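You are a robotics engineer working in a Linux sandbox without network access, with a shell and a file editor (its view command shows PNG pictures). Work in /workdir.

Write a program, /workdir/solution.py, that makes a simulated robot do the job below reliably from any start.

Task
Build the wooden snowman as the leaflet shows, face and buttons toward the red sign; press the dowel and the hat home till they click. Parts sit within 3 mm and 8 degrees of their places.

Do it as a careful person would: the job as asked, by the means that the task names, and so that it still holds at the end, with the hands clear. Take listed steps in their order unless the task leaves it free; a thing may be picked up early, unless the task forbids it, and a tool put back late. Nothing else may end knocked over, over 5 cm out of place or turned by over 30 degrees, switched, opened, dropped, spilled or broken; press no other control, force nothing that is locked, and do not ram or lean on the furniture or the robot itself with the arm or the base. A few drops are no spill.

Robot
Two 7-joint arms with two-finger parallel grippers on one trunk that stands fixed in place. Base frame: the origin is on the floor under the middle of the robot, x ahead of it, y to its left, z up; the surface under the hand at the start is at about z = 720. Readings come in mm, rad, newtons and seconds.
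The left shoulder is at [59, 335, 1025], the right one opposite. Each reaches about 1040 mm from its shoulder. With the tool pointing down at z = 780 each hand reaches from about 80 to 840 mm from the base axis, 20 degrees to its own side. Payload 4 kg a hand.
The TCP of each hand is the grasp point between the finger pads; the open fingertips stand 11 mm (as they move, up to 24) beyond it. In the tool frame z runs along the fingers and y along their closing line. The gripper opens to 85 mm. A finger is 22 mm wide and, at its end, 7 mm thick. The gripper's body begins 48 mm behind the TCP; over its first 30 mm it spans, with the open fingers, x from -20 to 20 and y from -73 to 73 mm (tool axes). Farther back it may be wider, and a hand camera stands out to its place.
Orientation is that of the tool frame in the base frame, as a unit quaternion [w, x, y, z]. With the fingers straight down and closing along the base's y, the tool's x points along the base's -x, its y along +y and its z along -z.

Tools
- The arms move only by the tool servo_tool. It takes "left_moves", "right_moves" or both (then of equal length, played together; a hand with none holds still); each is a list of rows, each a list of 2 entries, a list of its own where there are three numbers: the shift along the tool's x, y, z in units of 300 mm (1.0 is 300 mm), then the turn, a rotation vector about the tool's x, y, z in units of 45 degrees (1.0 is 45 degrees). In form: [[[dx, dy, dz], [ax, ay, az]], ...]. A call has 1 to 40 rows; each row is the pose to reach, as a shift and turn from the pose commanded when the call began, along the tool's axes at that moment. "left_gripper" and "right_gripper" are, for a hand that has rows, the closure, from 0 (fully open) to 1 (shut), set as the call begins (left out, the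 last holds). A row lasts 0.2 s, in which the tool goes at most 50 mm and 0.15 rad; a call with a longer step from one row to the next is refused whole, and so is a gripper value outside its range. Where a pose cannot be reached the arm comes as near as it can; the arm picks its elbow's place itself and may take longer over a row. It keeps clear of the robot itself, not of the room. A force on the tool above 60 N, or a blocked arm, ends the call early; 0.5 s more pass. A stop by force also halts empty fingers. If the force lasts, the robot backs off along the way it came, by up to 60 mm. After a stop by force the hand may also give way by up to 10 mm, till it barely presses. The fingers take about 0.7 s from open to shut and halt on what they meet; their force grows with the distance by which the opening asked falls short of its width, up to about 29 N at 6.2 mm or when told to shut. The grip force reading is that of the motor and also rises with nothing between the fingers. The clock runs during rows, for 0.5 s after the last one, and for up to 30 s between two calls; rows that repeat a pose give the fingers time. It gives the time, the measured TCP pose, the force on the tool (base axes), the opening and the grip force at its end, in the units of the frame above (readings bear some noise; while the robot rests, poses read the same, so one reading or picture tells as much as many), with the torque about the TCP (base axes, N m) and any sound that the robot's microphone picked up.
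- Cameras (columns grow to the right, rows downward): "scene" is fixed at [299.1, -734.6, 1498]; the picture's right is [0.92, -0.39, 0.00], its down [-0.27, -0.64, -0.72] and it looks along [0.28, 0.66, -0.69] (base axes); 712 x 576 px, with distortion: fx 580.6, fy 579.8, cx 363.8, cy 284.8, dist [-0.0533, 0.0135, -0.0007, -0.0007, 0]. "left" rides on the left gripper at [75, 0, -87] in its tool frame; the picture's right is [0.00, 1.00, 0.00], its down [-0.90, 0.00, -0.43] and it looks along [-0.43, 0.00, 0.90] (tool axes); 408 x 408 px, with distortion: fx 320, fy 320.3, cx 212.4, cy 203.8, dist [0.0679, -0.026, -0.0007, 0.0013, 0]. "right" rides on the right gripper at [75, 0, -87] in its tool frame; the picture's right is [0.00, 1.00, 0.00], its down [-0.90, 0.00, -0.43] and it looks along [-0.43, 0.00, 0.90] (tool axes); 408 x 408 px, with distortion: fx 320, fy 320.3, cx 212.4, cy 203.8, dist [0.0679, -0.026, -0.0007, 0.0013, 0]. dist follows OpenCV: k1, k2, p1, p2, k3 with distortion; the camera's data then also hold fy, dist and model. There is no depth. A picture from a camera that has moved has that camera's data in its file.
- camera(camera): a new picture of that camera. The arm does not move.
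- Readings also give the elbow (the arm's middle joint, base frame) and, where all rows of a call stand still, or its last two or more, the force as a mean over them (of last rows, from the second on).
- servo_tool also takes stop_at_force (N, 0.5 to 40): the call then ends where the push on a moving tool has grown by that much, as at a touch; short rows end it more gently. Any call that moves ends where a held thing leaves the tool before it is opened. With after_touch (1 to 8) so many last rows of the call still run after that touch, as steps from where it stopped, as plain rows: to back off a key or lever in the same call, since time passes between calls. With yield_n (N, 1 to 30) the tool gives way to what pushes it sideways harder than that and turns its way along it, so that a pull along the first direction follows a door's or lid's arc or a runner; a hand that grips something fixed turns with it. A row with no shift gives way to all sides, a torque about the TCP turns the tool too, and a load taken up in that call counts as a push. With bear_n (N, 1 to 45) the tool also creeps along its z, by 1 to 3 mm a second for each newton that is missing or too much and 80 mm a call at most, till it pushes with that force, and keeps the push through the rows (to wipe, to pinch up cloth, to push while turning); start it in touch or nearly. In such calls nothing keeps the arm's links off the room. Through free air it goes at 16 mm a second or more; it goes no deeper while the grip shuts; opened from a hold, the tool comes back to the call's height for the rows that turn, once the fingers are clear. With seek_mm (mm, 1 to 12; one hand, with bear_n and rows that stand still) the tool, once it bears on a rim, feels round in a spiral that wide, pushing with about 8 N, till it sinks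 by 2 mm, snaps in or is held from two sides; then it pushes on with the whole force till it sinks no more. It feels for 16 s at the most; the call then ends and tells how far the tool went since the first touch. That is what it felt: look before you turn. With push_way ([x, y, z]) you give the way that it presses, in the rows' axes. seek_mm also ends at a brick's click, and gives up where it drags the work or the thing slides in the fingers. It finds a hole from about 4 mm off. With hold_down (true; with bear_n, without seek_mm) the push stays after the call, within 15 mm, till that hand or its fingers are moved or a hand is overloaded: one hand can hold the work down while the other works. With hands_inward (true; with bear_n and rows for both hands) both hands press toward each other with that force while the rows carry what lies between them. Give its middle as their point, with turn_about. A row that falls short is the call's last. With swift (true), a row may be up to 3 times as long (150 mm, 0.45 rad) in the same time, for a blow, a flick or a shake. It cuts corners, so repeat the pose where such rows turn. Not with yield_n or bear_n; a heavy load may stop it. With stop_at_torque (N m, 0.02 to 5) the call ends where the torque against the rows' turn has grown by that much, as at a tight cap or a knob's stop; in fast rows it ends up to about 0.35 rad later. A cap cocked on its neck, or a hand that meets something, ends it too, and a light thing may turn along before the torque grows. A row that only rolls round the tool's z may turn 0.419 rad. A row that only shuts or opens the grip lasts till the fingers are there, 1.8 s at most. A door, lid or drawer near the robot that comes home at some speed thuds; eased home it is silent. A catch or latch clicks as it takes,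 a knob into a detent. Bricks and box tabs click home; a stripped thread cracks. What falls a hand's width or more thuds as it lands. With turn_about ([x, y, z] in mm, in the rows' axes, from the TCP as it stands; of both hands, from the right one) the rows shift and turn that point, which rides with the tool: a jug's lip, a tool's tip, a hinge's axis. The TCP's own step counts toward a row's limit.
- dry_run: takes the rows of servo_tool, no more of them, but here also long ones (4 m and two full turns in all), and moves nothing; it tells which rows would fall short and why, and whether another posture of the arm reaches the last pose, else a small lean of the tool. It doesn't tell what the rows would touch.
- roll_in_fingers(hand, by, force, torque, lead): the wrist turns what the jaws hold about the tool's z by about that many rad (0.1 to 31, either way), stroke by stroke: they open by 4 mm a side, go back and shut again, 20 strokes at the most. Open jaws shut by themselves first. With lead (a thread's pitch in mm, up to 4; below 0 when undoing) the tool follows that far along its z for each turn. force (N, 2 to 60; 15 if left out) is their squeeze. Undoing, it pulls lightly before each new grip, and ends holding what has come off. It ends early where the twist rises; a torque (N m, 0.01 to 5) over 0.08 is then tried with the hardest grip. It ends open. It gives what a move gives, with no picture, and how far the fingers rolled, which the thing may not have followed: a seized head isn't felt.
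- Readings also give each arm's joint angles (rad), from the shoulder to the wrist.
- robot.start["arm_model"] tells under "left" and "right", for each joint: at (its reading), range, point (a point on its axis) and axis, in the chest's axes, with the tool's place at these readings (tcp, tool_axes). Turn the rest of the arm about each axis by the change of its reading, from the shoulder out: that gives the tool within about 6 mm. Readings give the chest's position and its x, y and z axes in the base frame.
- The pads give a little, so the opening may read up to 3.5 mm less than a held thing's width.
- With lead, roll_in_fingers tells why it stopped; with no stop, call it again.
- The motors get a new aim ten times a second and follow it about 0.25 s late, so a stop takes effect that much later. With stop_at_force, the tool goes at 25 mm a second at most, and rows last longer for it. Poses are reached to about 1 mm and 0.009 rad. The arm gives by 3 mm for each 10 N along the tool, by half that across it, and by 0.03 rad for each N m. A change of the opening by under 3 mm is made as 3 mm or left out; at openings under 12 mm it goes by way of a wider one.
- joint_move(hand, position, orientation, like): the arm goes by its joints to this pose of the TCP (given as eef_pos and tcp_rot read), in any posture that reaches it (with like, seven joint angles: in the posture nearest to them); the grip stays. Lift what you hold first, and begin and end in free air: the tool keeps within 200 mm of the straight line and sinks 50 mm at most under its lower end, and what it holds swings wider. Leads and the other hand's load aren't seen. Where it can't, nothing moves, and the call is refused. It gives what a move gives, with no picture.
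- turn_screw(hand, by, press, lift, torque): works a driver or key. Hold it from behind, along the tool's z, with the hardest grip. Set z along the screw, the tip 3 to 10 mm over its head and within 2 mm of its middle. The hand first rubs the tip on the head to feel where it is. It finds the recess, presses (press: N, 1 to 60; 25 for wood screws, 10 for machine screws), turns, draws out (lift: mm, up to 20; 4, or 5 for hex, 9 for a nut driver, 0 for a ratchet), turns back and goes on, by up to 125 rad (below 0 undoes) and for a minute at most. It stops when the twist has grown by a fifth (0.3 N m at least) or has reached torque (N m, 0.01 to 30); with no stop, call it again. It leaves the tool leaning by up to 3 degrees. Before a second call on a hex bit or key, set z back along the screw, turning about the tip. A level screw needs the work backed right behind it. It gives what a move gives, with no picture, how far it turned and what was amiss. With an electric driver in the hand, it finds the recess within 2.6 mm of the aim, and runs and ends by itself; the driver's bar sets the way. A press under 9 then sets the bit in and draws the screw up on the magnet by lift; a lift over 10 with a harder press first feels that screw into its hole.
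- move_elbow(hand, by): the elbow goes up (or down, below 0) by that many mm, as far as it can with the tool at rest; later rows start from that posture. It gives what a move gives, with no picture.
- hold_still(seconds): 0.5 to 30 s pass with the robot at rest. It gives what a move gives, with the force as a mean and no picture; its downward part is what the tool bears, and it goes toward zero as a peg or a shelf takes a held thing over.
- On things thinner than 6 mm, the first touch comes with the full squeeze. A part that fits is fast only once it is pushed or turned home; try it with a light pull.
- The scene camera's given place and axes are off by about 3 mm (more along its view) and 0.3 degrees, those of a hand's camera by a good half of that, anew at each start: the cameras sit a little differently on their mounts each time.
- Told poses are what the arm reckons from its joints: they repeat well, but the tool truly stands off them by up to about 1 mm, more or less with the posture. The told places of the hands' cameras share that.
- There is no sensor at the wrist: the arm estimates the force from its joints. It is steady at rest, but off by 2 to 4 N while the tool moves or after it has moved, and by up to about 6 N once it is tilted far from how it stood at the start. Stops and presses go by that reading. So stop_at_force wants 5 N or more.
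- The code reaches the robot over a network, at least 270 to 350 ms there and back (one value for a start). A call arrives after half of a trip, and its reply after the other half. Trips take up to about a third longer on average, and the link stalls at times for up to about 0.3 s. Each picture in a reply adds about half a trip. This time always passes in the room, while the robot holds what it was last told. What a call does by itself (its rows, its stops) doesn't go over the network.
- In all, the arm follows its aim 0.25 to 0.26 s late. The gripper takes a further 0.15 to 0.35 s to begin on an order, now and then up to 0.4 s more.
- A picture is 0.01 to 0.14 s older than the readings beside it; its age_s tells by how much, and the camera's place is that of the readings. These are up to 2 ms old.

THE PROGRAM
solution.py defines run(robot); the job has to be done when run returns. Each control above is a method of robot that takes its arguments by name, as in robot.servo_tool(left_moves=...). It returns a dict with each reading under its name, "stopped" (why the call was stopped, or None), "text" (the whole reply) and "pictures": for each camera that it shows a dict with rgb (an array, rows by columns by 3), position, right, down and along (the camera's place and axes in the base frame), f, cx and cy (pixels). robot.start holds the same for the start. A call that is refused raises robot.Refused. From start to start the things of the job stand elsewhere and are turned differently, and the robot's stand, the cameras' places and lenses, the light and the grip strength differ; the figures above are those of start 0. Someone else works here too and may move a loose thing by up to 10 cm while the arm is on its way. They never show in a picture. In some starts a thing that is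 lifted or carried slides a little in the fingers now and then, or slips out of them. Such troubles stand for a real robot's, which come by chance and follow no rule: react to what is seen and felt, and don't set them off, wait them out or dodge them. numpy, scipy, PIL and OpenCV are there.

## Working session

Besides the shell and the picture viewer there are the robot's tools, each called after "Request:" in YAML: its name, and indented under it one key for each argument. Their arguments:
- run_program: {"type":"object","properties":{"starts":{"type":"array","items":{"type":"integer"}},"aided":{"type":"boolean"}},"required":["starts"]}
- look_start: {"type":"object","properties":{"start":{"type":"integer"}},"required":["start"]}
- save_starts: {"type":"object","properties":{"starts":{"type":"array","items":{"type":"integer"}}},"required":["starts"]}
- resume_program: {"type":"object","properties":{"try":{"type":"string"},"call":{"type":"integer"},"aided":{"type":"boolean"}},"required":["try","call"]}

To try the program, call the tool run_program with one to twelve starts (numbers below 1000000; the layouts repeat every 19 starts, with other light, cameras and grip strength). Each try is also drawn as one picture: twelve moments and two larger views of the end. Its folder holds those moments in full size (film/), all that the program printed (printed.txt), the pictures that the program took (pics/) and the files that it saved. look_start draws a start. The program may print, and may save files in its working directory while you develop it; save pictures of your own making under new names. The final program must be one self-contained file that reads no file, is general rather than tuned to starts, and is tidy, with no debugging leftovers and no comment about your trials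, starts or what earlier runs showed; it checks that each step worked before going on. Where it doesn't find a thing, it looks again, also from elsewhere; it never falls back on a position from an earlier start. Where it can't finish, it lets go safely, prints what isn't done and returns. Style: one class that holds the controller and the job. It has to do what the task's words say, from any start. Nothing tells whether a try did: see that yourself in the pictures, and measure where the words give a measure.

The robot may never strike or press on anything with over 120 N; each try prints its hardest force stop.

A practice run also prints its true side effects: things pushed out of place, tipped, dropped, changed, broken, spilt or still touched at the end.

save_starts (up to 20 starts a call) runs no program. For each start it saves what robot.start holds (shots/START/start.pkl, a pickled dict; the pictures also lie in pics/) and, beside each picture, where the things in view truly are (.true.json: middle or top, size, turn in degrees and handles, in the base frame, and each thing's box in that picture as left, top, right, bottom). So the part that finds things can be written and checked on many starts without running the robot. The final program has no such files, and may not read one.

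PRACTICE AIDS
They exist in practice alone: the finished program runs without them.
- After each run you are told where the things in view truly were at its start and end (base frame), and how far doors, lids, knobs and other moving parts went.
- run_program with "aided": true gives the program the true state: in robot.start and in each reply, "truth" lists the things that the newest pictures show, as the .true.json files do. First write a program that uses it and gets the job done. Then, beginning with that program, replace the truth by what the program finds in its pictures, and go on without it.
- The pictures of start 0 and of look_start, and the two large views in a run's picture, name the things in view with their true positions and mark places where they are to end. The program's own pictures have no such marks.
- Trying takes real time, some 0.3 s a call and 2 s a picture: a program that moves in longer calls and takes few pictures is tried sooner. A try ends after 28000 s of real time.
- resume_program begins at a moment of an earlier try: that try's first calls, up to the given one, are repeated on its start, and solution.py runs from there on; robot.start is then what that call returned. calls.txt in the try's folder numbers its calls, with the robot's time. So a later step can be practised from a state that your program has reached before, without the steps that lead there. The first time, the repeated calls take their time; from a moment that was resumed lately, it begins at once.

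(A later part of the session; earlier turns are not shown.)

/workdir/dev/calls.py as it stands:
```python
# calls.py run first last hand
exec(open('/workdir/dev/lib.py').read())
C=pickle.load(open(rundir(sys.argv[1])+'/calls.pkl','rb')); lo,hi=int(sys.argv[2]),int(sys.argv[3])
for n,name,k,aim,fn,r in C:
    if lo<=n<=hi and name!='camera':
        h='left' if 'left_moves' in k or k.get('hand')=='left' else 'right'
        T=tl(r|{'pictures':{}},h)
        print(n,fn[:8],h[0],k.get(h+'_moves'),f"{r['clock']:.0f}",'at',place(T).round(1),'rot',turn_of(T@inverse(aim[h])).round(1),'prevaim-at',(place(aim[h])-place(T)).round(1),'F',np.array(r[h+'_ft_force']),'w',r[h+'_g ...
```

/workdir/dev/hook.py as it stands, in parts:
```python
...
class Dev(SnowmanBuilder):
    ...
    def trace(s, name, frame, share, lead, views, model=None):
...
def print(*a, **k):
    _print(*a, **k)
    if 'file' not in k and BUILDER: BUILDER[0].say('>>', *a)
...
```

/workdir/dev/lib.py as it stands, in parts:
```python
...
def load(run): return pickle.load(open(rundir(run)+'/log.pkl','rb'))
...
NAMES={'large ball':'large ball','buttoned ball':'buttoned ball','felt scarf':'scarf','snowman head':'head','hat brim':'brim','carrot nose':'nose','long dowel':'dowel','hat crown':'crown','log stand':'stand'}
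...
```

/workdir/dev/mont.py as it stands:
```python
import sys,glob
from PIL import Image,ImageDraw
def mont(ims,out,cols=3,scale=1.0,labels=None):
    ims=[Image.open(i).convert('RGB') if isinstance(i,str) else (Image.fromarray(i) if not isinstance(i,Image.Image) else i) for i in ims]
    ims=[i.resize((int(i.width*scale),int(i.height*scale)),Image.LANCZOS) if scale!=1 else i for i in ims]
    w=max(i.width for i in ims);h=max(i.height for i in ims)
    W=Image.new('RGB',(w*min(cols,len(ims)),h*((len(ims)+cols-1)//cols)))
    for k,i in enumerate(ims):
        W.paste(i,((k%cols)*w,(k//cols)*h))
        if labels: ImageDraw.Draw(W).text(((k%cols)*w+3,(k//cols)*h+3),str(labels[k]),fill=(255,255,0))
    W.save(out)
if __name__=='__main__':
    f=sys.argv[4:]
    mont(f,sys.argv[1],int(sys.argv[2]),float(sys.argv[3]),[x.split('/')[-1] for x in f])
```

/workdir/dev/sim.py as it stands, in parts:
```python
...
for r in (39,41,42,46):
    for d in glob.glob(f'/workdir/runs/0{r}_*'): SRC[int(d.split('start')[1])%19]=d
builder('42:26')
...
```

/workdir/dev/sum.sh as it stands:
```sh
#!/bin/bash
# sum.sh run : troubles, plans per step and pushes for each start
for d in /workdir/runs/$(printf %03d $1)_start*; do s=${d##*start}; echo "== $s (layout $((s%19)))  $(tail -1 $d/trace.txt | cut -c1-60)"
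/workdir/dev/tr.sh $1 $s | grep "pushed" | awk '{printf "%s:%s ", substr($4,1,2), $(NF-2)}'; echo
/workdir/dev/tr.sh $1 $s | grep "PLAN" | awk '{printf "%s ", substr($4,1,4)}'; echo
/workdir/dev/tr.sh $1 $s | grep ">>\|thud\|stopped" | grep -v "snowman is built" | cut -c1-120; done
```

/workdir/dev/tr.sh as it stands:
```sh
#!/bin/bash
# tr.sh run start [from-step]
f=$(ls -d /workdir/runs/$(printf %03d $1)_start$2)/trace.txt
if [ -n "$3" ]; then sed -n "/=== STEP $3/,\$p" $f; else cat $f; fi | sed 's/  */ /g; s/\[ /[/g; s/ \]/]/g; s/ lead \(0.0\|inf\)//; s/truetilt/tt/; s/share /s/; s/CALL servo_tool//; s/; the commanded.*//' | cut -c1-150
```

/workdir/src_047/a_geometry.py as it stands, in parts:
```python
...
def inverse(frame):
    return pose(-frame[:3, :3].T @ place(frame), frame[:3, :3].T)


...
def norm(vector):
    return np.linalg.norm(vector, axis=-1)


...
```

```bash
cd /workdir; dev/sum.sh 47 | cut -c1-330; cat dev/nosed.py dev/yaws.py dev/slips.py
```

```text
== 51 (layout 13)  [607 1272s] >> The snowman is built.
do:-0.1 do:-9.3 do:-2.2 la:0.1 la:-141.4 bu:-0.6 bu:-96.0 sc:-0.4 sc:-57.8 he:-0.1 he:-49.8 br:-1.5 br:-17.7 cr:-0.9 cr:-11.7 cr:2.3 no:-6.9 no:-13.1 no:65.6 cr:1.3 le:-7.5 le:-14.3 cr:2.5 ri:-6.6 ri:-15.8 tw:-1.3 
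dowe larg butt scar head brim crow nose nose left righ 
== 52 (layout 14)  [705 1500s] >> The snowman is built.
do:6.8 do:0.7 do:-8.6 do:-1.7 la:-0.7 la:-140.0 bu:-0.1 bu:-96.1 sc:-0.0 sc:-59.0 he:-0.6 he:-49.7 br:0.0 br:-18.0 cr:0.1 cr:-11.7 cr:2.4 no:-6.9 no:-13.4 no:65.6 cr:1.7 le:-6.4 le:-14.4 cr:2.4 ri:-7.3 ri:-15.8 tw:-1.1 
dowe larg butt scar head brim crow crow nose nose left righ scar 
[202 400s]  stopped in row 2 (left hand): the held thing left the tool
[328 652s]  stopped in row 4 (right hand): the held thing left the tool
[328 654s] >> crown: the crown slipped out of the fingers
[627 1283s]  stopped in row 2 (right hand): the held thing left the tool
== 53 (layout 15)  [742 1584s] >> The snowman is built.
do:1.2 do:-8.8 do:-2.5 la:0.0 la:-141.9 bu:-1.0 bu:-96.4 sc:1.1 sc:-57.3 he:-0.1 he:-49.9 br:-0.6 br:-18.1 cr:-0.8 cr:-12.4 cr:1.9 no:-7.0 no:-12.7 no:65.5 cr:2.5 le:-7.1 le:-15.5 cr:2.5 ri:-7.5 ri:-14.7 tw:-2.6 
dowe larg butt scar head head brim crow nose nose left righ righ scar 
[552 1100s]  stopped in row 4 (right hand): the held thing left the tool
[552 1101s] >> right twig: the right twig slipped out of the fingers
[666 1381s]  stopped in row 2 (left hand): the held thing left the tool
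== 54 (layout 16)  [683 1437s] >> The snowman is built.
do:-0.5 do:-8.6 do:-2.6 la:-0.6 la:-141.8 bu:-0.7 bu:-96.4 sc:-1.0 sc:-58.9 he:-0.7 he:-50.1 br:-0.5 br:-17.6 cr:-0.6 cr:-12.0 cr:1.9 no:-7.0 no:-12.5 no:65.5 cr:1.6 le:-6.3 le:-14.6 cr:1.4 ri:-1.8 ri:-6.6 ri:-15.5 tw:-1.9 cr:2.1 
dowe larg butt scar head brim crow nose nose left righ butt 
[186 380s]  stopped in row 2 (right hand): the held thing left the tool
[514 1034s] >> REFUSED joint_move it found no way there; nothing moved
== 55 (layout 17)  [736 1560s] >> The snowman is built.
do:0.5 do:-9.3 do:-0.7 la:-0.6 la:-142.0 bu:-0.7 bu:-95.7 sc:-0.1 sc:-58.2 he:-0.8 he:-50.0 br:3.3 br:4.0 br:-0.5 br:-18.0 cr:-0.7 cr:-11.8 cr:2.5 cr:2.2 cr:2.3 no:-6.4 no:-12.9 no:65.7 cr:1.5 le:-6.6 le:-14.6 cr:2.1 ri:-7.0 ri:-16.3 tw:-1.7 
dowe larg butt scar scar head brim crow nose nose left righ butt 
[115 230s] >> REFUSED joint_move it found no way there; nothing moved
[117 232s] >> REFUSED joint_move it found no way there; nothing moved
[206 409s]  stopped in row 5 (left hand): the held thing left the tool
== 56 (layout 18)  [777 1480s] >> The snowman is built.
do:-1.1 do:-9.1 do:-3.0 la:-0.2 la:-142.3 bu:-0.2 bu:-96.1 sc:-0.0 sc:-57.7 he:-0.5 he:-50.6 br:-0.7 br:-17.5 cr:11.6 cr:10.6 cr:10.8 cr:11.4 cr:10.7 cr:6.7 cr:10.3 cr:10.0 cr:-0.3 cr:-0.3 cr:-11.1 cr:0.9 no:-7.1 no:-13.2 no:65.5 cr:0.5 le:-6.5 le:-14.9 cr:0.9 ri:-6.5 ri:-16.4 tw:-1.7 
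dowe larg butt scar head brim crow crow nose nose left righ 
[406 706s] >> crown: the crown does not go in
[684 1255s] >> REFUSED joint_move it found no way there; nothing moved
== 57 (layout 0)  [773 1675s] >> The snowman is built.
do:0.5 do:-8.8 do:-2.7 la:-0.2 la:-141.8 bu:-0.2 bu:-95.9 sc:-1.0 sc:-58.3 he:-0.5 he:-49.9 br:-0.4 br:-17.8 cr:5.5 cr:5.2 cr:-0.2 cr:-13.1 cr:1.1 no:-7.1 no:-13.5 no:65.6 cr:1.5 le:-6.7 le:-14.6 cr:1.2 ri:-6.7 ri:-15.6 tw:-1.9 
dowe larg butt scar head brim crow nose nose left righ head scar head 
[619 1252s] >> REFUSED joint_move it found no way there; nothing moved
[627 1275s] >> REFUSED joint_move it found no way there; nothing moved
[676 1416s]  stopped in row 1 (right hand): the held thing left the tool
== 65 (layout 8)  [726 1561s] >> The snowman is built.
do:-0.5 do:-8.8 do:-2.6 la:-0.2 la:-142.2 bu:-0.9 bu:-96.1 sc:0.7 sc:-57.8 he:-0.2 he:-49.8 br:-0.2 br:-17.8 cr:-0.2 cr:-11.9 cr:0.9 no:-6.2 no:-12.2 no:65.5 cr:1.7 le:-6.6 le:-15.5 le:-15.9 cr:1.2 ri:-6.4 ri:-15.4 tw:-1.9 
dowe larg butt scar head brim crow nose nose left butt left righ head 
== 66 (layout 9)  [750 1537s] >> The snowman is built.
do:0.8 do:-8.8 do:-3.3 la:-0.3 la:-141.4 bu:-0.5 bu:-95.6 sc:0.3 sc:-57.5 he:-0.4 he:-49.9 br:-0.4 br:-17.7 cr:-0.8 cr:-12.2 cr:1.5 no:-6.3 no:-9.8 no:65.6 cr:1.7 le:-6.8 le:-15.0 cr:1.8 ri:-6.6 ri:-15.8 tw:-1.6 
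dowe larg larg larg butt butt butt scar head brim crow nose nose left righ 
[114 219s]  stopped in row 4 (left hand): the held thing left the tool
[114 222s] >> large ball: the large ball slipped out of the fingers
[148 302s] >> REFUSED joint_move it found no way there; nothing moved
[150 304s] >> REFUSED joint_move it found no way there; nothing moved
[152 306s] >> REFUSED joint_move it found no way there; nothing moved
[154 308s] >> REFUSED joint_move it found no way there; nothing moved
[156 310s] >> REFUSED joint_move it found no way there; nothing moved
[158 312s] >> REFUSED joint_move it found no way there; nothing moved
[160 314s] >> REFUSED joint_move it found no way there; nothing moved
[162 316s] >> REFUSED joint_move it found no way there; nothing moved
[162 316s] >> large ball: there is no free way to the snowman with the large ball
[226 443s]  stopped in row 6 (right hand): the held thing left the tool
[226 445s] >> buttoned ball: the buttoned ball slipped out of the fingers
== 68 (layout 11)  [702 1429s] >> The snowman is built.
do:0.3 do:-9.5 do:-2.2 la:-0.7 la:-141.6 bu:-0.6 bu:-96.2 sc:0.1 sc:-57.8 he:-0.0 he:-50.3 br:0.3 br:-17.8 cr:-0.5 cr:-11.7 cr:1.5 no:-7.6 no:-9.6 no:65.7 cr:1.3 le:-6.2 le:-14.9 cr:1.5 ri:-7.1 ri:-15.7 tw:-1.5 
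dowe larg butt scar scar head head brim crow nose nose left righ 
[194 388s] >> scarf: the fingers missed the scarf
[340 669s] >> REFUSED joint_move it found no way there; nothing moved
== 72 (layout 15)  [733 1575s] >> The snowman is built.
do:0.3 do:-9.6 do:-3.2 la:-0.1 la:-141.6 bu:0.1 bu:-96.2 sc:0.8 sc:-57.2 he:-0.6 he:-49.8 br:3.3 br:4.4 br:-0.1 br:-17.9 cr:-1.2 cr:-11.9 cr:1.3 no:-6.8 no:-13.3 no:65.6 cr:1.3 le:-6.1 le:-15.7 cr:1.4 ri:-6.9 ri:-15.6 tw:-2.2 
dowe larg larg larg butt scar head head brim crow nose nose left righ 
[113 233s]  stopped in row 12 (right hand): the held thing left the tool
[114 238s] >> large ball: the large ball slipped out of the fingers
[149 317s]  stopped in row 9 (right hand): the held thing left the tool
[149 320s] >> large ball: the large ball slipped out of the fingers
[181 389s] >> REFUSED joint_move it found no way there; nothing moved
== 73 (layout 16)  [603 1237s] >> The snowman is built.
do:1.0 do:-8.5 do:-3.8 la:0.3 la:-142.2 bu:-0.5 bu:-96.4 sc:1.2 sc:-57.2 he:-0.5 he:-49.9 br:0.3 br:-17.9 cr:-0.7 cr:-11.9 cr:1.6 no:-6.8 no:-11.9 no:65.5 cr:1.6 le:-7.3 le:-14.5 cr:1.7 ri:-6.9 ri:-15.8 tw:-1.0 
dowe larg butt scar head brim crow nose nose left righ 
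exec(open('/workdir/dev/lib.py').read())
for run in sys.argv[1:]:
    L=load(run); last=None; out=[]
    for e in L:
        t={NAMES.get(x['name']):x for x in e['truth'] or []}
        if 'nose' in t and 'head' in t and t['nose']['centre'][2]>840 and e['held'][e['hand']] is None or ('nose' in t and 'head' in t and t['nose']['centre'][2]>840):
            d=round(float(norm(np.subtract(t['nose']['centre'],t['head']['centre']))))
            if d<36: out.append(f"{e['n']}{e['tag'][:2]}:{d}")
    print(run,' '.join(out))
# yaws.py run:start : true yaws and places as the job goes on (only changes)
exec(open('/workdir/dev/lib.py').read())
L=load(sys.argv[1]); last={}
for e in L:
    out=[]
    for t in e['truth'] or []:
        n=NAMES.get(t['name'])
        if n in ('stand','buttoned ball','scarf','head','crown') and (n=='stand' or t['centre'][2]>790):
            v=(t['centre'][0],t['centre'][1],t['yaw'] if n!='crown' else 0)
            if n not in last or abs(np.subtract(v,last[n])).max()>1.5: out.append(f"{n} {v[0]:.0f},{v[1]:.0f} y{v[2]:.0f}"); last[n]=v
    if out: print(e['n'],e['tag'],[f[0] for f in e['fits']][:1],'|',' | '.join(out))
exec(open('/workdir/dev/lib.py').read())
import re
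for d in sorted(glob.glob('/workdir/runs/0[3-9]*_*')):
    try: txt=open(d+'/trace.txt').read()
    except: continue
    for m in re.finditer(r'\[(\d+) \d+s\] >> (.*) slipped',txt):
        n=int(m.group(1)); C=[c for c in pickle.load(open(d+'/calls.pkl','rb')) if c[0]<=n and c[1]!='camera']
        h='left' if 'left_moves' in C[-1][2] or C[-1][2].get('hand')=='left' else 'right'
        g=[c for c in C if c[4] in('grip','take') and h+'_gripper' in c[2]][-1]
        print(d[-11:],m.group(2)[:14],'grip at',np.round(g[5][h+'_eef_pos']),'lost at',np.round(C[-1][5][h+'_eef_pos']),'calls',n-g[0],f"dt {C[-1][5]['clock']-g[5]['clock']:.0f}",C[-1][4])
```

```bash
cd /workdir && dev/tr.sh 47 56 crown | head -75; python dev/nosed.py 47:51 47:52 47:53 47:54 47:55 47:56 47:57 47:65 47:66 47:68 47:72 47:73
```

```text
[303 567s] === STEP crown
[305 571s] inspect crown r 1 [676.7 -495.8 738.8] az 0.4 tilt 1.7 s0.94 err [-0.3 0.2 -0.2] yaw 120.4 tt 0
[308 580s] inspect crown r 2 [675.9 -496.8 739.8] az -1.3 tilt 2.1 s0.90 err [-1.1 -0.8 0.8] yaw 118.7 tt 0
[308 580s] PLAN crown right cost 23 pick az 44 tilt 0 camaz 44 put az -105 tilt 0 camaz -105 [643. -116. 888.] yaw -150 grip [-0. -0. 12.]
[311 586s] take crown r 1 [675.4 -496.3 739.] az -1.3 tilt 0.0 s0.96 err [-1.6 -0.3 0.] yaw 118.7 tt 0
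[318 599s] see_load crown r 1 [628.7 -109.6 928.] az -149.8 tilt 3.9 s1.00 err [-1.3 -6.6 7.] yaw 125.2 tt 11
[318 599s] see_host stand r 1 [643.4 -115.6 736.] az -179.8 tilt 0.0 s1.00 err [-0.6 -0.6 0.] yaw 0.2 tt 0
[318 599s] see_host dowel r 1 [643.8 -116.2 810.] az 0.5 tilt 0.5 s0.96 err [-0.2 -1.2 -0.] yaw 0.5 tt 0
[326 610s] pushed crown short 11.6 clicks 1
[329 612s] see_load crown r 1 [606.7 -103.9 913.9] az -149.6 tilt 1.8 s0.82 err [-1.3 -5.9 6.9] yaw 125.4 tt 17
[329 612s] see_host stand r 1 [643.3 -115.6 736.] az -179.8 tilt 0.0 s1.00 err [-0.7 -0.6 0.] yaw 0.2 tt 0
[329 612s] see_host dowel r 1 [641.9 -116.9 810.] az 0.0 tilt 0.1 s0.97 err [-1.1 -0.9 0.] yaw 0.0 tt 1
[337 623s] pushed crown short 10.6 clicks 1
[340 626s] see_load crown r 1 [605.2 -105.3 911.9] az -149.8 tilt 1.5 s0.78 err [-1.8 -6.3 7.9] yaw 126.2 tt 16
[340 626s] see_host stand r 1 [643.4 -115.7 736.] az -179.8 tilt 0.0 s1.00 err [-0.6 -0.7 0.] yaw 0.2 tt 0
[340 626s] see_host dowel r 1 [642.4 -116.5 810.] az -0.0 tilt 0.7 s0.97 err [-0.6 -0.5 -0.] yaw -0.0 tt 1
[348 636s] pushed crown short 10.8 clicks 1
[351 639s] see_load crown r 1 [616.9 -105.8 931.1] az -149.6 tilt 1.0 s0.76 err [-2.1 -6.8 7.1] yaw 126.4 tt 15
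[351 639s] see_host stand r 1 [643.2 -115.8 736.] az -179.8 tilt 0.0 s1.00 err [-0.8 -0.8 -0.] yaw 0.2 tt 0
[351 639s] see_host dowel r 1 [640.8 -117.5 810.] az -0.0 tilt 0.8 s1.00 err [-1.2 -1.5 -0.] yaw -0.0 tt 2
[359 649s] pushed crown short 11.4 clicks 1
[362 652s] see_load crown r 1 [663.8 -117.7 930.9] az -149.4 tilt 0.4 s0.82 err [-1.2 -5.7 6.9] yaw 126.6 tt 14
[362 652s] see_host stand r 1 [643.6 -116. 736.] az -179.8 tilt 0.0 s0.99 err [-0.4 -1. 0.] yaw 0.2 tt 0
[362 652s] see_host dowel r 1 [641.4 -116.9 810.] az -0.0 tilt 1.5 s1.00 err [-0.6 -0.9 -0.] yaw -0.0 tt 2
[370 662s] pushed crown short 10.7 clicks 1
[373 665s] see_load crown r 1 [663.3 -118.1 930.2] az -149.7 tilt 0.4 s0.83 err [-1.7 -5.1 6.2] yaw 126.3 tt 15
[373 665s] see_host stand r 1 [643.5 -115.9 736.] az -179.8 tilt 0.0 s0.99 err [-0.5 -0.9 0.] yaw 0.2 tt 0
[373 665s] see_host dowel r 1 [641.8 -117.9 810.] az -0.0 tilt 1.6 s1.00 err [-0.2 -0.9 -0.] yaw -0.0 tt 2
[383 678s] pushed crown short 6.7 clicks 1
[386 681s] see_load crown r 1 [663.3 -118.5 930.8] az -149.2 tilt 0.6 s0.71 err [-1.7 -5.5 6.8] yaw 126.8 tt 14
[386 681s] see_host stand r 1 [643.5 -116.1 736.] az -179.8 tilt 0.0 s0.97 err [-0.5 -0.1 0.] yaw 0.2 tt 0
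[386 681s] see_host dowel r 1 [641.3 -118.1 810.] az -0.0 tilt 1.8 s1.00 err [-0.7 -1.1 -0.] yaw -0.0 tt 2
[394 691s] pushed crown short 10.3 clicks 1
[397 694s] see_load crown r 1 [662.6 -107.6 910.8] az -149.9 tilt 1.4 s0.87 err [-2.4 -5.6 5.8] yaw 127.1 tt 14
[397 694s] see_host stand r 1 [643.3 -116.4 736.] az -179.8 tilt 0.0 s1.00 err [-0.7 -0.4 0.] yaw 0.2 tt 0
[397 694s] see_host dowel r 1 [641.3 -118.8 810.] az -0.0 tilt 2.0 s0.97 err [-0.7 -0.8 -0.] yaw -0.0 tt 2
[405 704s] pushed crown short 10.0 clicks 1
[406 706s] >> crown: the crown does not go in
[408 710s] see_load crown r 1 [538.4 23.8 759.8] az -120.3 tilt 2.6 s0.92 err [-0.6 -2.2 1.8] yaw 126.7 tt 15
[420 735s] inspect crown l 1 [540.1 20.2 744.2] az 0.0 tilt 0.0 s0.00 err [-5.9 59.2 5.2] yaw -115.0 tt 0
[424 742s] inspect crown r 1 [640.2 -115.6 889.] az -179.9 tilt 9.1 s0.69 err [94.2 -76.6 150.] yaw 65.1 tt 0
[426 747s] inspect crown r 2 [643.4 -118.6 888.1] az -175.9 tilt 6.9 s0.65 err [97.4 -79.6 149.1] yaw 69.1 tt 0
[433 758s] pushed crown short -0.3 clicks 1
[441 774s] inspect crown r 1 [635.7 -118.1 889.8] az -179.3 tilt 10.4 s0.51 err [89.7 -79.1 150.8] yaw 65.7 tt 0
[443 779s] inspect crown r 2 [643.7 -120. 889.8] az -178.6 tilt 4.9 s0.56 err [97.7 -81. 150.8] yaw 66.4 tt 0
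[447 785s] inspect crown r 1 [634.5 -117.3 889.8] az -179.5 tilt 7.7 s0.51 err [88.5 -78.3 150.8] yaw 65.5 tt 0
[449 791s] inspect crown r 2 [643. -119.4 887.9] az 179.1 tilt 6.3 s0.58 err [97. -80.4 148.9] yaw 64.1 tt 0
[459 815s] inspect crown r 1 [545.2 -38.8 738.6] az -0.2 tilt 3.2 s0.95 err [-0.8 0.2 -0.4] yaw -115.2 tt 0
[462 822s] inspect crown r 2 [545.2 -40.3 739.9] az 0.6 tilt 2.4 s0.90 err [-0.8 -1.3 0.9] yaw -114.4 tt 0
[462 822s] PLAN crown right cost 23 pick az -148 tilt 0 camaz 31 put az -90 tilt 0 camaz -90 [643. -117. 888.] yaw -120 grip [-0. 0. 12.]
[467 839s] take crown r 1 [545. -39.6 739.] az 0.7 tilt 0.0 s0.96 err [-1. -0.6 0.] yaw -114.3 tt 0
[474 852s] see_load crown r 1 [614.3 -108.7 933.6] az -119.8 tilt 0.6 s1.00 err [-0.7 1.3 0.6] yaw -111.8 tt 0
[474 852s] see_host stand r 1 [643. -115.8 736.] az 179.9 tilt 0.0 s1.00 err [-1. 0.2 0.] yaw -0.1 tt 0
[474 852s] see_host dowel r 1 [641.9 -116.6 809.9] az -0.3 tilt 2.1 s1.00 err [-0.1 0.4 -0.1] yaw -0.3 tt 2
[483 864s] pushed crown short -0.3 clicks 1
[490 871s]  None ['heard: snap']
[491 872s]  None ['heard: pop']
[491 874s] pushed crown short -11.1 clicks 2
[501 898s] inspect crown r 1 [643.8 -117. 889.4] az -117.5 tilt 1.3 s1.00 err [-0.2 -1. -0.6] yaw -108.5 tt 0
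[503 902s] inspect crown r 2 [643.1 -117.2 890.] az -117.8 tilt 2.9 s0.81 err [-0.9 -1.2 -0.] yaw -108.8 tt 0
[503 902s] === DONE crown
[503 902s] === STEP nose
[505 906s] inspect nose l 1 [585.6 154.4 742.2] az -178.8 tilt 90.7 s0.97 err [0.6 -0.6 0.2] yaw 0.6 tt 0
[507 908s] inspect nose l 2 [585.9 154.8 743.] az 20.2 tilt 89.6 s0.98 err [0.9 -0.2 1.] yaw -0.1 tt 0
[507 908s] PLAN nose right cost 66 pick az -0 tilt 45 camaz 180 put az -0 tilt 45 camaz 180 [540. 20. 731.] yaw 0 grip [12.1 0. 17.3]
[512 926s] take nose r 1 [585.3 153.5 742.] az 0.1 tilt 90.0 s1.00 err [0.3 -1.5 -0.] yaw 0.1 tt 0
[519 935s] see_load nose r 1 [540.2 19.7 757.1] az -179.9 tilt 90.0 s1.00 err [0.2 -1.3 0.1] yaw 0.2 tt 1
[531 953s] inspect nose l 1 [539.4 20.7 731.4] az -158.6 tilt 91.4 s0.98 err [0.4 -0.3 0.4] yaw -0.2 tt 0
[534 960s] inspect nose l 2 [539.7 20.7 731.5] az -90.4 tilt 90.0 s0.99 err [0.7 -0.3 0.5] yaw -0.5 tt 0
[534 960s] PLAN nose right cost 28 pick az -1 tilt 5 camaz 179 put az 86 tilt 60 camaz 177 [615. -116. 854.] yaw -88 grip [-8.8 0. 21.9]
[538 970s] take nose r 1 [539.2 20.4 731.5] az -0.3 tilt 90.0 s0.96 err [0.2 -0.6 0.5] yaw -0.3 tt 0
[547 992s] see_load nose r 1 [641.1 -152.7 873.7] az 170.8 tilt 90.4 s1.00 err [1.1 -0.7 -0.3] yaw -0.1 tt 60
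[547 992s] see_host stand r 1 [643.6 -116.9 736.] az -179.1 tilt 0.0 s1.00 err [-0.4 -0.9 -0.] yaw 0.9 tt 0
[547 992s] see_host head r 1 [643.8 -115.7 854.] az 179.3 tilt 0.4 s0.78 err [0.8 0.3 -0.] yaw 1.3 tt 0
[549 994s] see_load nose r 1 [617.2 -176.4 854.4] az -109.7 tilt 90.1 s0.84 err [0.2 -0.4 0.4] yaw 0.5 tt 60
47:51 417fi:28 420in:28 423in:28 433fi:27 435in:27 437in:27 440in:27 442in:27 446ta:27 453si:27 458wa:27 491fi:27 495in:27 498in:27 500in:27 502in:27 505ta:27 512si:27 518wa:27 549fi:28 551in:28 554in:28 562fi:27 564in:27 567in:27 569in:27 573in:27 575in:27 578in:27 580in:27 584in:27 586in:27 589in:27 591in:27 594in:27 597in:27 602in:27 604in:27 606in:27
47:52 458fi:27 461in:27 465in:27 475fi:27 477in:27 479in:27 482in:27 484in:27 488ta:27 495si:27 500wa:27 532fi:27 535in:27 537in:27 539in:27 541in:27 544ta:27 551si:27 557wa:27 589fi:27 591in:27 595in:27 603fi:27 605in:27 608in:27 611in:27 613in:27 615in:27 618in:27 623ta:27 635fi:29 637in:29 639in:29 643in:29 645in:29 647in:29 650in:29 652in:29 656in:29 658in:29 660in:29 662in:29 666in:29 670in:29 672in:29 674in:29 677in:29 679in:29 683in:29 685in:29 689in:29 691in:29 693in:29 695in:29 699in:29 701in:29 704in:29
47:53 459fi:27 461in:27 465in:27 475fi:28 477in:28 479in:28 482in:28 484in:28 488ta:28 495si:27 500wa:27 533fi:27 536in:27 539in:27 541in:27 543in:27 547ta:27 555fi:27 557fi:27 559in:27 562in:27 564ov:27 568ov:27 570ov:27 572ov:27 574in:27 576in:27 582ta:27 589si:27 592wa:27 626fi:27 628in:27 632in:27 640fi:27 642in:27 646in:27 650in:27 653in:27 655in:27 658in:27 662ta:27 672fi:27 674in:27 678in:27 680in:27 684in:27 686in:27 688in:27 690in:27 692in:27 695in:27 699in:27 701in:27 704in:27 707in:27 709in:27 711in:27 714in:27 716in:27 720in:27 722in:27 725in:27 729in:27 731in:27 733in:27 736in:27 738in:27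 740in:27
47:54 418fi:29 421in:29 424in:29 433fi:27 435in:27 437in:27 440in:27 442in:27 446ta:27 454si:27 459wa:27 492fi:28 494in:28 496in:28 498in:28 500in:28 503ta:28 510si:28 516wa:28 556fi:28 558in:28 561in:28 573fi:27 575in:27 578in:27 581in:27 584in:27 588ta:27 598fi:28 600in:28 602in:28 604in:28 606in:28 608in:28 612in:28 614in:28 617in:28 631fi:28 633in:28 635in:28 637in:28 639in:28 641in:28 643in:28 645in:28 647in:28 649in:28 653in:28 655in:28 658in:28 660in:28 664in:28 666in:28 669in:28 671in:28 674in:28 676in:28 678in:28 680in:28 682in:28
47:55 496fi:28 498in:28 500in:28 510fi:27 512in:27 514in:27 517in:27 519in:27 525ta:27 532si:27 537wa:27 568fi:27 571in:27 573in:27 575in:27 577in:27 580ta:27 587si:27 593wa:27 625fi:27 627in:27 630in:27 638fi:27 640in:27 643in:27 645in:27 647in:27 653ta:27 663fi:27 665in:27 668in:27 670in:27 673in:27 675in:27 679in:27 681in:27 685in:27 687in:27 690in:27 692in:27 694in:27 696in:27 699in:27 702in:27 706in:27 708in:27 710in:27 712in:27 716in:27 718in:27 720in:27 722in:27 725in:27 727in:27 729in:27 731in:27 735in:27
47:56 580fi:28 583in:28 586in:28 596fi:27 598in:27 602in:27 605in:27 607in:27 611ta:27 618si:27 623wa:27 661fi:27 664in:27 666in:27 668in:27 670in:27 673ta:27 680si:27 686wa:27 720fi:28 722in:28 726in:28 734fi:28 736in:28 739in:28 742in:28 746in:28 748in:28 750in:28 752in:28 757in:28 759in:28 761in:28 763in:28 765in:28 767in:28 769in:28 771in:28 774in:28
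47:57 444fi:28 446in:28 450in:28 458fi:27 460in:27 462in:27 465in:27 467in:27 471ta:27 478si:27 483wa:27 512fi:28 514in:28 518in:28 520in:28 522in:28 525ta:28 532si:28 538wa:28 570fi:27 572in:27 575in:27 583fi:27 585in:27 588in:27 590in:27 594in:27 596in:27 600in:27 602in:27 606in:27 610ta:27 625fi:28 629in:28 631in:28 633in:28 636in:28 640in:28 643in:28 646in:28 650in:28 652in:28 654in:28 656in:28 660in:28 664in:28 666in:28 671ta:28 682fi:28 684in:28 686in:28 688in:28 692in:28 694in:28 696in:28 698in:28 701in:28 703in:28 705in:28 707in:28 710in:28 713in:28 717in:28 719in:28 721in:28 723in:28 725in:28 731ta:28 743fi:29 746in:29 750in:29 752in:29 756in:29 758in:29 761in:29 763in:29 765in:29 767in:29 770in:29
47:65 421fi:28 423in:28 427in:28 435fi:27 437in:27 439in:27 442in:27 444in:27 448ta:27 455si:27 460wa:27 489fi:28 492in:28 495in:28 497in:28 500in:28 504in:28 507in:28 511ta:28 523fi:27 525in:27 529in:27 531fi:27 533in:27 535in:27 538ta:27 546wa:27 556fi:27 559in:27 561in:27 563in:27 565in:27 568ta:27 575si:27 581wa:27 616fi:27 618in:27 621in:27 629fi:27 631in:27 634in:27 636in:27 638in:27 642in:27 644in:27 646in:27 648in:27 652ta:27 665fi:27 667in:27 671in:27 673in:27 675in:27 677in:27 680in:27 682in:27 684in:27 686in:27 689in:27 692in:27 694in:27 696in:27 698in:27 700in:27 704in:27 706in:27 710in:27 712in:27 715in:27 717in:27 719in:27 721in:27 725in:27
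47:66 564fi:31 566in:31 570in:31 580fi:27 582in:27 584in:27 587in:27 589in:27 593ta:27 600si:27 605wa:27 637fi:28 639in:28 641in:28 643in:28 645in:28 648ta:28 655si:27 661wa:27 692fi:27 694in:27 697in:27 705fi:27 708in:27 711in:27 714in:27 716in:27 718in:27 720in:27 722in:27 726in:27 728in:27 732in:27 734in:27 737in:27 739in:27 741in:27 743in:27 746in:27
47:68 515fi:32 518in:32 520in:32 529fi:27 531in:27 533in:27 536in:27 538in:27 542ta:27 549si:27 554wa:27 587fi:27 589in:27 591in:27 593in:27 595in:27 598ta:27 605si:27 611wa:27 643fi:28 645in:28 648in:28 656fi:27 658in:27 661in:27 665in:27 668in:27 670in:27 672in:27 674in:27 678in:27 680in:27 684in:27 686in:27 689in:27 691in:27 693in:27 695in:27 698in:27
47:72 539fi:28 541in:28 544in:28 552fi:27 554in:27 556in:27 559in:27 561in:27 567ta:27 574si:27 579wa:27 607fi:27 610in:27 615in:27 617in:27 619in:27 623ta:27 631si:27 636wa:27 669fi:27 671in:27 675in:27 685fi:27 687in:27 690in:27 693in:27 697in:27 699in:27 701in:27 704in:27 708in:27 710in:27 713in:27 717in:27 719in:27 722in:27 727in:27 729in:27 732in:27
47:73 418fi:28 421in:28 424in:28 433fi:28 435in:28 437in:28 440in:28 442in:28 446ta:28 453si:28 458wa:28 492fi:27 494in:27 496in:27 498in:27 500in:27 503ta:27 510si:27 516wa:27 549fi:27 551in:27 554in:27 564fi:27 566in:27 569in:27 572in:27 576in:27 578in:27 580in:27 582in:27 584in:27 586in:27 588in:27 590in:27 593in:27 595in:27 598in:27 600in:27 602in:27
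```

```bash
cd /workdir && for f in runs/04[1-7]_*/trace.txt; do echo -n "$(basename $(dirname $f)): "; awk '/=== STEP/{s=$5} /heard/{match($0,/heard: [a-z, ]*/); printf "%s:%s ", s, substr($0,RSTART+7,RLENGTH-7)} END{print ""}' $f; done; python dev/calls.py 47:56 483 493
```

```text
041_start21: dowel:snap crown:snap 
041_start23: dowel:snap crown:snap 
041_start25: dowel:snap crown:snap nose:thud, thud 
041_start26: dowel:snap crown:snap nose:thud 
041_start28: dowel:snap crown:snap 
041_start29: dowel:snap 
041_start30: dowel:snap crown:snap 
041_start31: dowel:snap crown:snap 
041_start32: dowel:snap crown:snap 
041_start33: dowel:snap scarf:thud 
041_start35: dowel:snap crown:snap nose:thud 
041_start36: dowel:snap crown:snap 
042_start22: dowel:snap crown:snap nose:thud 
042_start24: dowel:snap crown:snap 
042_start25: dowel:snap crown:snap 
042_start26: dowel:snap crown:snap 
042_start27: dowel:snap crown:snap 
042_start29: dowel:snap buttoned:thud buttoned:thud 
042_start31: dowel:snap crown:snap 
042_start33: dowel:snap crown:snap 
042_start34: dowel:snap crown:snap 
042_start35: dowel:snap crown:snap 
042_start37: dowel:snap crown:snap 
042_start38: dowel:snap crown:snap 
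043_start25: 
044_start25: scarf:thud 
045_start25: 
046_start39: dowel:snap crown:snap 
046_start40: dowel:snap crown:snap 
046_start41: dowel:snap crown:snap 
046_start42: dowel:snap crown:snap 
046_start43: dowel:snap crown:snap 
046_start44: dowel:snap crown:snap 
046_start45: dowel:snap head:thud crown:snap 
046_start46: dowel:snap crown:snap 
046_start47: dowel:snap crown:snap crown:pop nose:snap 
046_start48: dowel:snap crown:snap 
046_start49: dowel:snap 
046_start50: dowel:snap crown:snap 
047_start51: dowel:snap crown:snap 
047_start52: dowel:snap crown:snap 
047_start53: dowel:snap crown:snap 
047_start54: dowel:snap crown:snap 
047_start55: dowel:snap crown:snap 
047_start56: dowel:snap crown:snap crown:pop nose:snap 
047_start57: dowel:snap crown:snap 
047_start65: dowel:snap crown:snap 
047_start66: dowel:snap crown:snap 
047_start68: dowel:snap crown:snap 
047_start72: dowel:snap large:thud large:thud crown:snap 
047_start73: dowel:snap crown:snap 
483 push r 2 864 at [ 639.9 -118.5  903.2] rot [-0.1 -0.   0.3] prevaim-at [ 0.3 -0.4  1.8] F [-1.8  0.4  2. ] w 28.3 42.8
484 push r 3 865 at [ 642.8 -116.7  900. ] rot [-0.1  0.   0.3] prevaim-at [-2.3 -2.1  3.6] F [-2.6  0.6  2. ] w 28.3 43.1
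485 push r 2 866 at [ 643.  -116.5  898.8] rot [-0.1  0.   0.3] prevaim-at [0.6 0.2 2.3] F [-1.7  0.9  2.7] w 28.3 42.8
486 push r 2 868 at [ 642.8 -116.   898.4] rot [ 0.1 -0.1  0.3] prevaim-at [0.9 0.  0.2] F [-1.7  0.   6.1] w 28.3 42.5
487 push r 2 869 at [ 642.7 -116.2  898.3] rot [ 0.  -0.3  0.3] prevaim-at [ 0.6  0.2 -2.2] F [-1.9  0.2  9. ] w 28.3 43.0
488 push r 2 870 at [ 642.8 -116.2  898.3] rot [ 0.3 -0.5  0.3] prevaim-at [ 0.1 -0.2 -4.7] F [-2.3  0.2 11.7] w 28.3 43.0
489 push r 2 871 at [ 643.1 -116.   898.1] rot [ 0.2 -0.4  0.1] prevaim-at [-0.4 -0.5 -7. ] F [-3.  -0.4 15.9] w 28.3 42.3
490 push r 2 872 at [ 642.3 -115.   897.3] rot [ 0.4 -0.7  0.1] prevaim-at [ 0.1 -1.6 -8.7] F [-2.2 -0.1 17. ] w 28.3 42.4
491 push r 3 874 at [ 643.4 -115.9  898.4] rot [ 0.5 -0.6  0.1] prevaim-at [ -1.4  -0.9 -12.3] F [-1.2  0.4  3.6] w 28.3 42.1
492 draw_bac r 2 875 at [ 643.5 -115.7  897.3] rot [0.2 0.  0.1] prevaim-at [ 0.1 -0.1  0.4] F [-1.4  0.9  0.7] w 46.0 0.0
493 draw_bac r 5 877 at [ 642.7 -114.8  942.6] rot [0.4 0.  0.1] prevaim-at [  0.9  -1.  -44.9] F [ 0.5  1.  -0.3] w 46.0 0.0
```

```bash
cd /workdir && cat dev/pick.py; python dev/pick.py 47:56,311f 47:56,318f 47:56,329f 47:56,408f 47:56,424f 47:56,426f
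```

```text
# pick.py run:start,n [run:start,n ...] : overlays of the logged fits at these calls; 'f' suffix = full picture
exec(open('/workdir/dev/lib.py').read())
ims=[];lab=[];C={}
for a in sys.argv[1:]:
    r,n=a.split(','); full=n.endswith('f'); n=int(n.rstrip('f'))
    if r not in C: C[r]=load(r)
    e=min(C[r],key=lambda e:abs(e['n']-n)); v=mkview(e)
    fits=[(Record(**f[3]) if f[3] else PARTS[f[0]],f[1]) for f in e["fits"] if f[0]!="stand" or len(e["fits"])==1]
    if fits and not full: ims.append(overlay(v,fits,400))
    else:
        im=cv2.resize(u8(v.image),(400,400),interpolation=cv2.INTER_AREA)
        for p,T in fits:
            for u in project(v,carried(T,outline(p,T,v)[0]))*400/408: cv2.circle(im,tuple(int(x) for x in (u*16).round()),8,(0,255,0),-1,cv2.LINE_AA,4)
        ims.append(im)
    lab.append(f"{r} {e['n']} {e['hand'][0]} {e['tag']} "+' '.join(f'{f[0][:4]}{f[2]:.2f}' for f in e['fits']))
mont(ims,'/workdir/v/a.png',min(4,len(ims)),1,lab)
```

View /workdir/v/a.png

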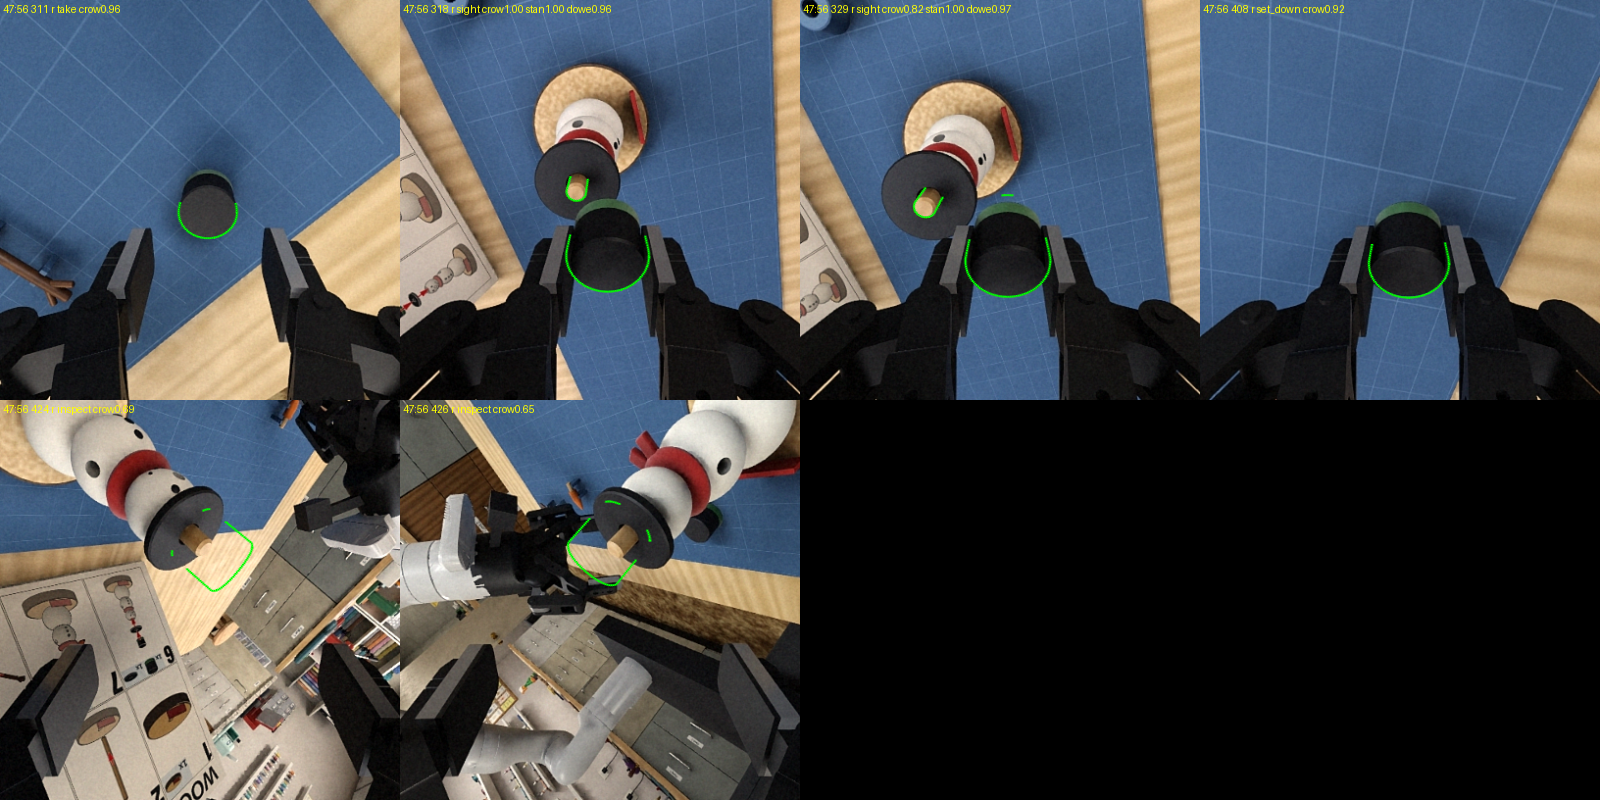

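```bash
cd /workdir && cat > dev/t_proud.py <<'EOF'
exec(open('/workdir/dev/lib.py').read())
import re, collections
H=collections.defaultdict(list)
for r in sys.argv[1:]:
  for d in sorted(glob.glob(f'/workdir/runs/0{r}_*')):
    L=load(d); txt=open(d+'/trace.txt').read()
    nv={int(m.group(1)):int(m.group(2)) for m in re.finditer(r'\[(\d+) \d+s\] inspect nose [lr] (\d) ',txt)}
    for e in L:
        if nv.get(e['n'],0)<2 or e['fits'][0][1][2,3]<840: continue
        t={NAMES.get(x['name']):x for x in e['truth'] or []}
        if 'nose' not in t or 'head' not in t: continue
        dt=norm(np.subtract(t['nose']['centre'],t['head']['centre'])); T=e['fits'][0][1]; hd=e['where']['head']
        dm=(inverse(hd)@T)[0,3]
        H[round(dt)].append(round(dm,1))
for k in sorted(H): print(k,len(H[k]),np.mean(H[k]).round(2),np.std(H[k]).round(2),sorted(H[k]))
EOF
OMP_NUM_THREADS=1 python dev/t_proud.py 46 47 | sed 's/np.float64//g; s/[()]//g'; dev/tr.sh 47 52 | sed -n '/^\[603/,/^\[66/p' | grep -v "===" ; python dev/calls.py 47:52 622 632
```

```text
27 39 26.59 0.82 [23.5, 25.0, 25.7, 25.8, 25.9, 25.9, 26.0, 26.0, 26.1, 26.3, 26.3, 26.3, 26.4, 26.4, 26.4, 26.4, 26.4, 26.5, 26.6, 26.6, 26.6, 26.6, 26.7, 26.8, 26.8, 26.9, 27.0, 27.0, 27.1, 27.2, 27.2, 27.2, 27.2, 27.5, 27.6, 27.6, 27.7, 27.8, 28.1]
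28 26 26.85 0.86 [25.3, 25.7, 25.7, 25.8, 25.8, 26.2, 26.3, 26.4, 26.5, 26.7, 26.7, 26.7, 26.7, 26.9, 26.9, 27.0, 27.0, 27.1, 27.3, 27.3, 27.4, 27.6, 27.8, 27.8, 28.2, 29.3]
29 8 27.92 0.59 [27.2, 27.4, 27.7, 27.8, 27.9, 28.0, 28.1, 29.3]
30 3 29.1 0.29 [28.7, 29.2, 29.4]
31 2 30.05 0.55 [29.5, 30.6]
32 3 31.0 1.04 [29.9, 30.7, 32.4]
149 1 21.5 0.0 [21.5]
622 take r 24 1278 at [674.7 -48.5 905.6] rot [-31.6 -41.5 147.5] prevaim-at [-38.4 -53.4  25.6] F [-0.1  0.5  1. ] w 28.8 0.1
624 take r 5 1280 at [674.3 -49.  864.8] rot [-0.2 -0.3 -0.1] prevaim-at [ 0.2 -0.3 41.2] F [-2.3  0.4  2. ] w 28.8 0.1
625 push r 2 1281 at [674.5 -48.8 859.8] rot [-0.2 -0.3 -0.1] prevaim-at [-0.4 -0.3  5.2] F [-1.6  0.   2.3] w 28.8 0.0
626 push r 2 1283 at [674.7 -48.6 855.6] rot [-0.2 -0.3 -0.1] prevaim-at [-0.7 -0.6  4.4] F [-0.6  0.8  2.2] w 28.8 0.1
627 grip r 2 1285 at [673.7 -48.8 856.1] rot [-0.2 -0.3 -0.1] prevaim-at [ 0.1 -0.5 -0.2] F [-0.3  0.5  1.7] w 24.0 2.2
628 grip r 2 1286 at [673.7 -48.8 856.2] rot [0. 0. 0.] prevaim-at [ 0.   0.  -0.1] F [0.  0.6 1.7] w 20.0 1.0
629 carry r 6 1288 at [670.3 -43.7 856.3] rot [-0.   0.   9.8] prevaim-at [ 3.4 -5.1 -0.2] F [-2.6 -0.6  0.8] w 20.0 0.6
630 draw_bac r 2 1290 at [670.4 -43.7 856.3] rot [-0.  0.  0.] prevaim-at [ 0.5 -0.2 -0.2] F [-2.7 -0.2  0.6] w 28.8 0.1
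631 draw_bac r 5 1292 at [670.  -43.7 900.8] rot [-0.  0.  0.] prevaim-at [  0.9  -0.2 -44.7] F [-0.1 -0.3  1.6] w 28.8 0.2
632 ready_fi r 4 1293 at [670.1 -43.3 951.4] rot [-0.  0.  0.] prevaim-at [  0.5  -0.5 -50.3] F [-1.3  1.   0.3] w 28.8 0.1
```

```bash
cd /workdir && for s in 52 53 57 65; do echo "== $s"; python dev/yaws.py 47:$s | tail -n +4 | cut -c1-170; done
```

```text
== 52
183 find_stand [] | buttoned ball 646,-63 y-90
206 sight ['scarf'] | scarf 635,-12 y-96
216 insert ['scarf'] | scarf 651,-61 y-91
257 sight ['head'] | head 658,-75 y-91
274 find_stand [] | head 646,-62 y-91
361 sight ['crown'] | crown 621,-64 y0
380 find_stand [] | scarf 649,-60 y-92 | crown 645,-63 y0
458 find_stand [] | scarf 649,-60 y-96 | head 645,-62 y-96
532 find_stand [] | buttoned ball 644,-63 y-93 | scarf 649,-61 y-99 | head 644,-62 y-99 | crown 643,-62 y0
635 find_stand [] | scarf 648,-61 y-89 | head 644,-63 y-89
== 53
188 sight ['scarf'] | scarf 576,22 y-91
198 insert ['scarf'] | scarf 600,-13 y-90
207 find_stand [] | scarf 600,-13 y-92
278 sight ['head'] | head 534,-16 y-90
296 find_stand [] | head 594,-15 y-90
350 sight ['crown'] | crown 606,-40 y0
371 find_stand [] | crown 594,-15 y0
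533 find_stand [] | scarf 598,-14 y-93 | head 594,-16 y-93
672 find_stand [] | scarf 598,-12 y-91 | head 593,-15 y-91
== 57
192 sight ['scarf'] | scarf 574,-40 y-89
202 insert ['scarf'] | scarf 598,-63 y-90
210 find_stand [] | scarf 599,-63 y-87
241 sight ['head'] | head 619,-53 y-90
258 find_stand [] | head 596,-65 y-90
314 sight ['crown'] | crown 571,-65 y0
327 sight ['crown'] | crown 572,-52 y0
340 sight ['crown'] | head 594,-66 y-90 | crown 607,-90 y0
359 find_stand [] | crown 596,-65 y0
444 find_stand [] | head 596,-65 y-94
625 find_stand [] | head 596,-65 y-90
682 find_stand [] | scarf 600,-62 y-89 | head 596,-65 y-93
== 65
193 sight ['scarf'] | scarf 576,-27 y-92
203 insert ['scarf'] | scarf 602,-61 y-91
211 find_stand [] | scarf 600,-62 y-94
238 sight ['head'] | head 584,-51 y-91
256 find_stand [] | head 596,-64 y-90
311 sight ['crown'] | crown 607,-52 y0
331 find_stand [] | head 595,-65 y-92 | crown 594,-65 y0
435 find_stand [] | head 594,-65 y-90
489 find_stand [] | buttoned ball 594,-65 y-94 | scarf 598,-63 y-95 | head 594,-65 y-92
523 find_stand [] | buttoned ball 594,-65 y-90 | scarf 599,-63 y-91 | head 594,-65 y-87
546 watch ['left twig'] | buttoned ball 595,-66 y-88 | scarf 600,-63 y-88 | head 595,-65 y-85
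556 find_stand [] | head 595,-67 y-84 | crown 595,-67 y0
665 find_stand [] | head 595,-66 y-89
```

```bash
cd /workdir && cat > dev/t_yawerr.py <<'EOF'
import re,glob,sys,collections,numpy as np
H=collections.defaultdict(list)
for r in sys.argv[1:]:
  for d in sorted(glob.glob(f'/workdir/runs/0{r}_*')):
    lines=open(d+'/trace.txt').read().splitlines(); head=False
    for i,l in enumerate(lines):
        if 'DONE head' in l: head=True
        m=re.search(r'inspect (buttoned ball|scarf|head) [lr] (\d) \[ *(\S+) +(\S+) +([^\]\s]+) *\].*share (\S+).* yaw (\S+)',l)
        if m and float(m.group(5))>800 and not re.search('inspect '+m.group(1),lines[i+1]):
            H[m.group(1),head].append((float(m.group(7)),float(m.group(6)),d[-2:],l.split()[0][1:]))
for k,v in H.items():
    a=np.array([x[0] for x in v]); print(k,len(a),'mean',np.median(a),'sd',a[abs(a)<30].std().round(2),'worst',sorted(v,key=lambda x:-abs(x[0]))[:9])
EOF
python dev/t_yawerr.py 46 47
```

```text
('buttoned ball', False) 47 mean 0.0 sd 0.45 worst [(-1.4, 0.7, '42', '174'), (1.0, 0.92, '44', '220'), (0.8, 0.86, '44', '180'), (-0.7, 0.87, '45', '233'), (-0.7, 0.8, '55', '178'), (-0.6, 0.94, '41', '222'), (-0.6, 0.88, '45', '189'), (-0.6, 0.81, '46', '178'), (0.6, 0.95, '57', '220')]
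('scarf', False) 47 mean 0.1 sd 0.33 worst [(-0.7, 0.84, '45', '237'), (0.7, 0.85, '52', '230'), (-0.6, 0.73, '44', '224'), (-0.6, 0.81, '45', '228'), (0.5, 0.9, '65', '215'), (0.5, 0.92, '65', '224'), (-0.4, 0.87, '39', '185'), (-0.4, 0.88, '41', '217'), (-0.4, 0.87, '41', '226')]
('head', False) 23 mean 0.1 sd 0.36 worst [(0.9, 0.83, '52', '278'), (0.7, 0.79, '46', '264'), (-0.6, 0.88, '44', '261'), (0.5, 0.85, '39', '235'), (-0.4, 0.93, '47', '306'), (-0.4, 0.89, '51', '261'), (-0.4, 0.92, '73', '269'), (0.3, 0.9, '40', '255'), (-0.3, 0.83, '53', '300')]
('buttoned ball', True) 44 mean -0.1 sd 0.32 worst [(-0.8, 0.91, '55', '668'), (-0.7, 0.9, '40', '564'), (0.6, 0.86, '54', '584'), (-0.5, 0.9, '46', '622'), (0.5, 0.87, '53', '709'), (0.5, 0.93, '57', '594'), (-0.4, 0.83, '43', '612'), (-0.4, 0.91, '48', '645'), (0.4, 0.66, '51', '573')]
('scarf', True) 38 mean 0.25 sd 2.28 worst [(-4.2, 0.89, '50', '588'), (-4.1, 0.95, '41', '614'), (-3.8, 0.9, '51', '578'), (-3.8, 0.9, '52', '677'), (-3.8, 0.91, '57', '600'), (-3.7, 0.88, '53', '658'), (-3.6, 0.84, '42', '599'), (3.1, 0.92, '57', '666'), (2.9, 0.97, '65', '644')]
('head', True) 42 mean -0.1 sd 0.74 worst [(-1.7, 0.92, '65', '648'), (1.5, 0.84, '57', '692'), (-1.4, 0.91, '39', '549'), (-1.3, 0.92, '73', '584'), (-1.2, 0.87, '45', '835'), (1.2, 0.85, '56', '757'), (1.1, 0.87, '44', '667'), (0.9, 0.9, '48', '655'), (0.9, 0.85, '53', '684')]
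```

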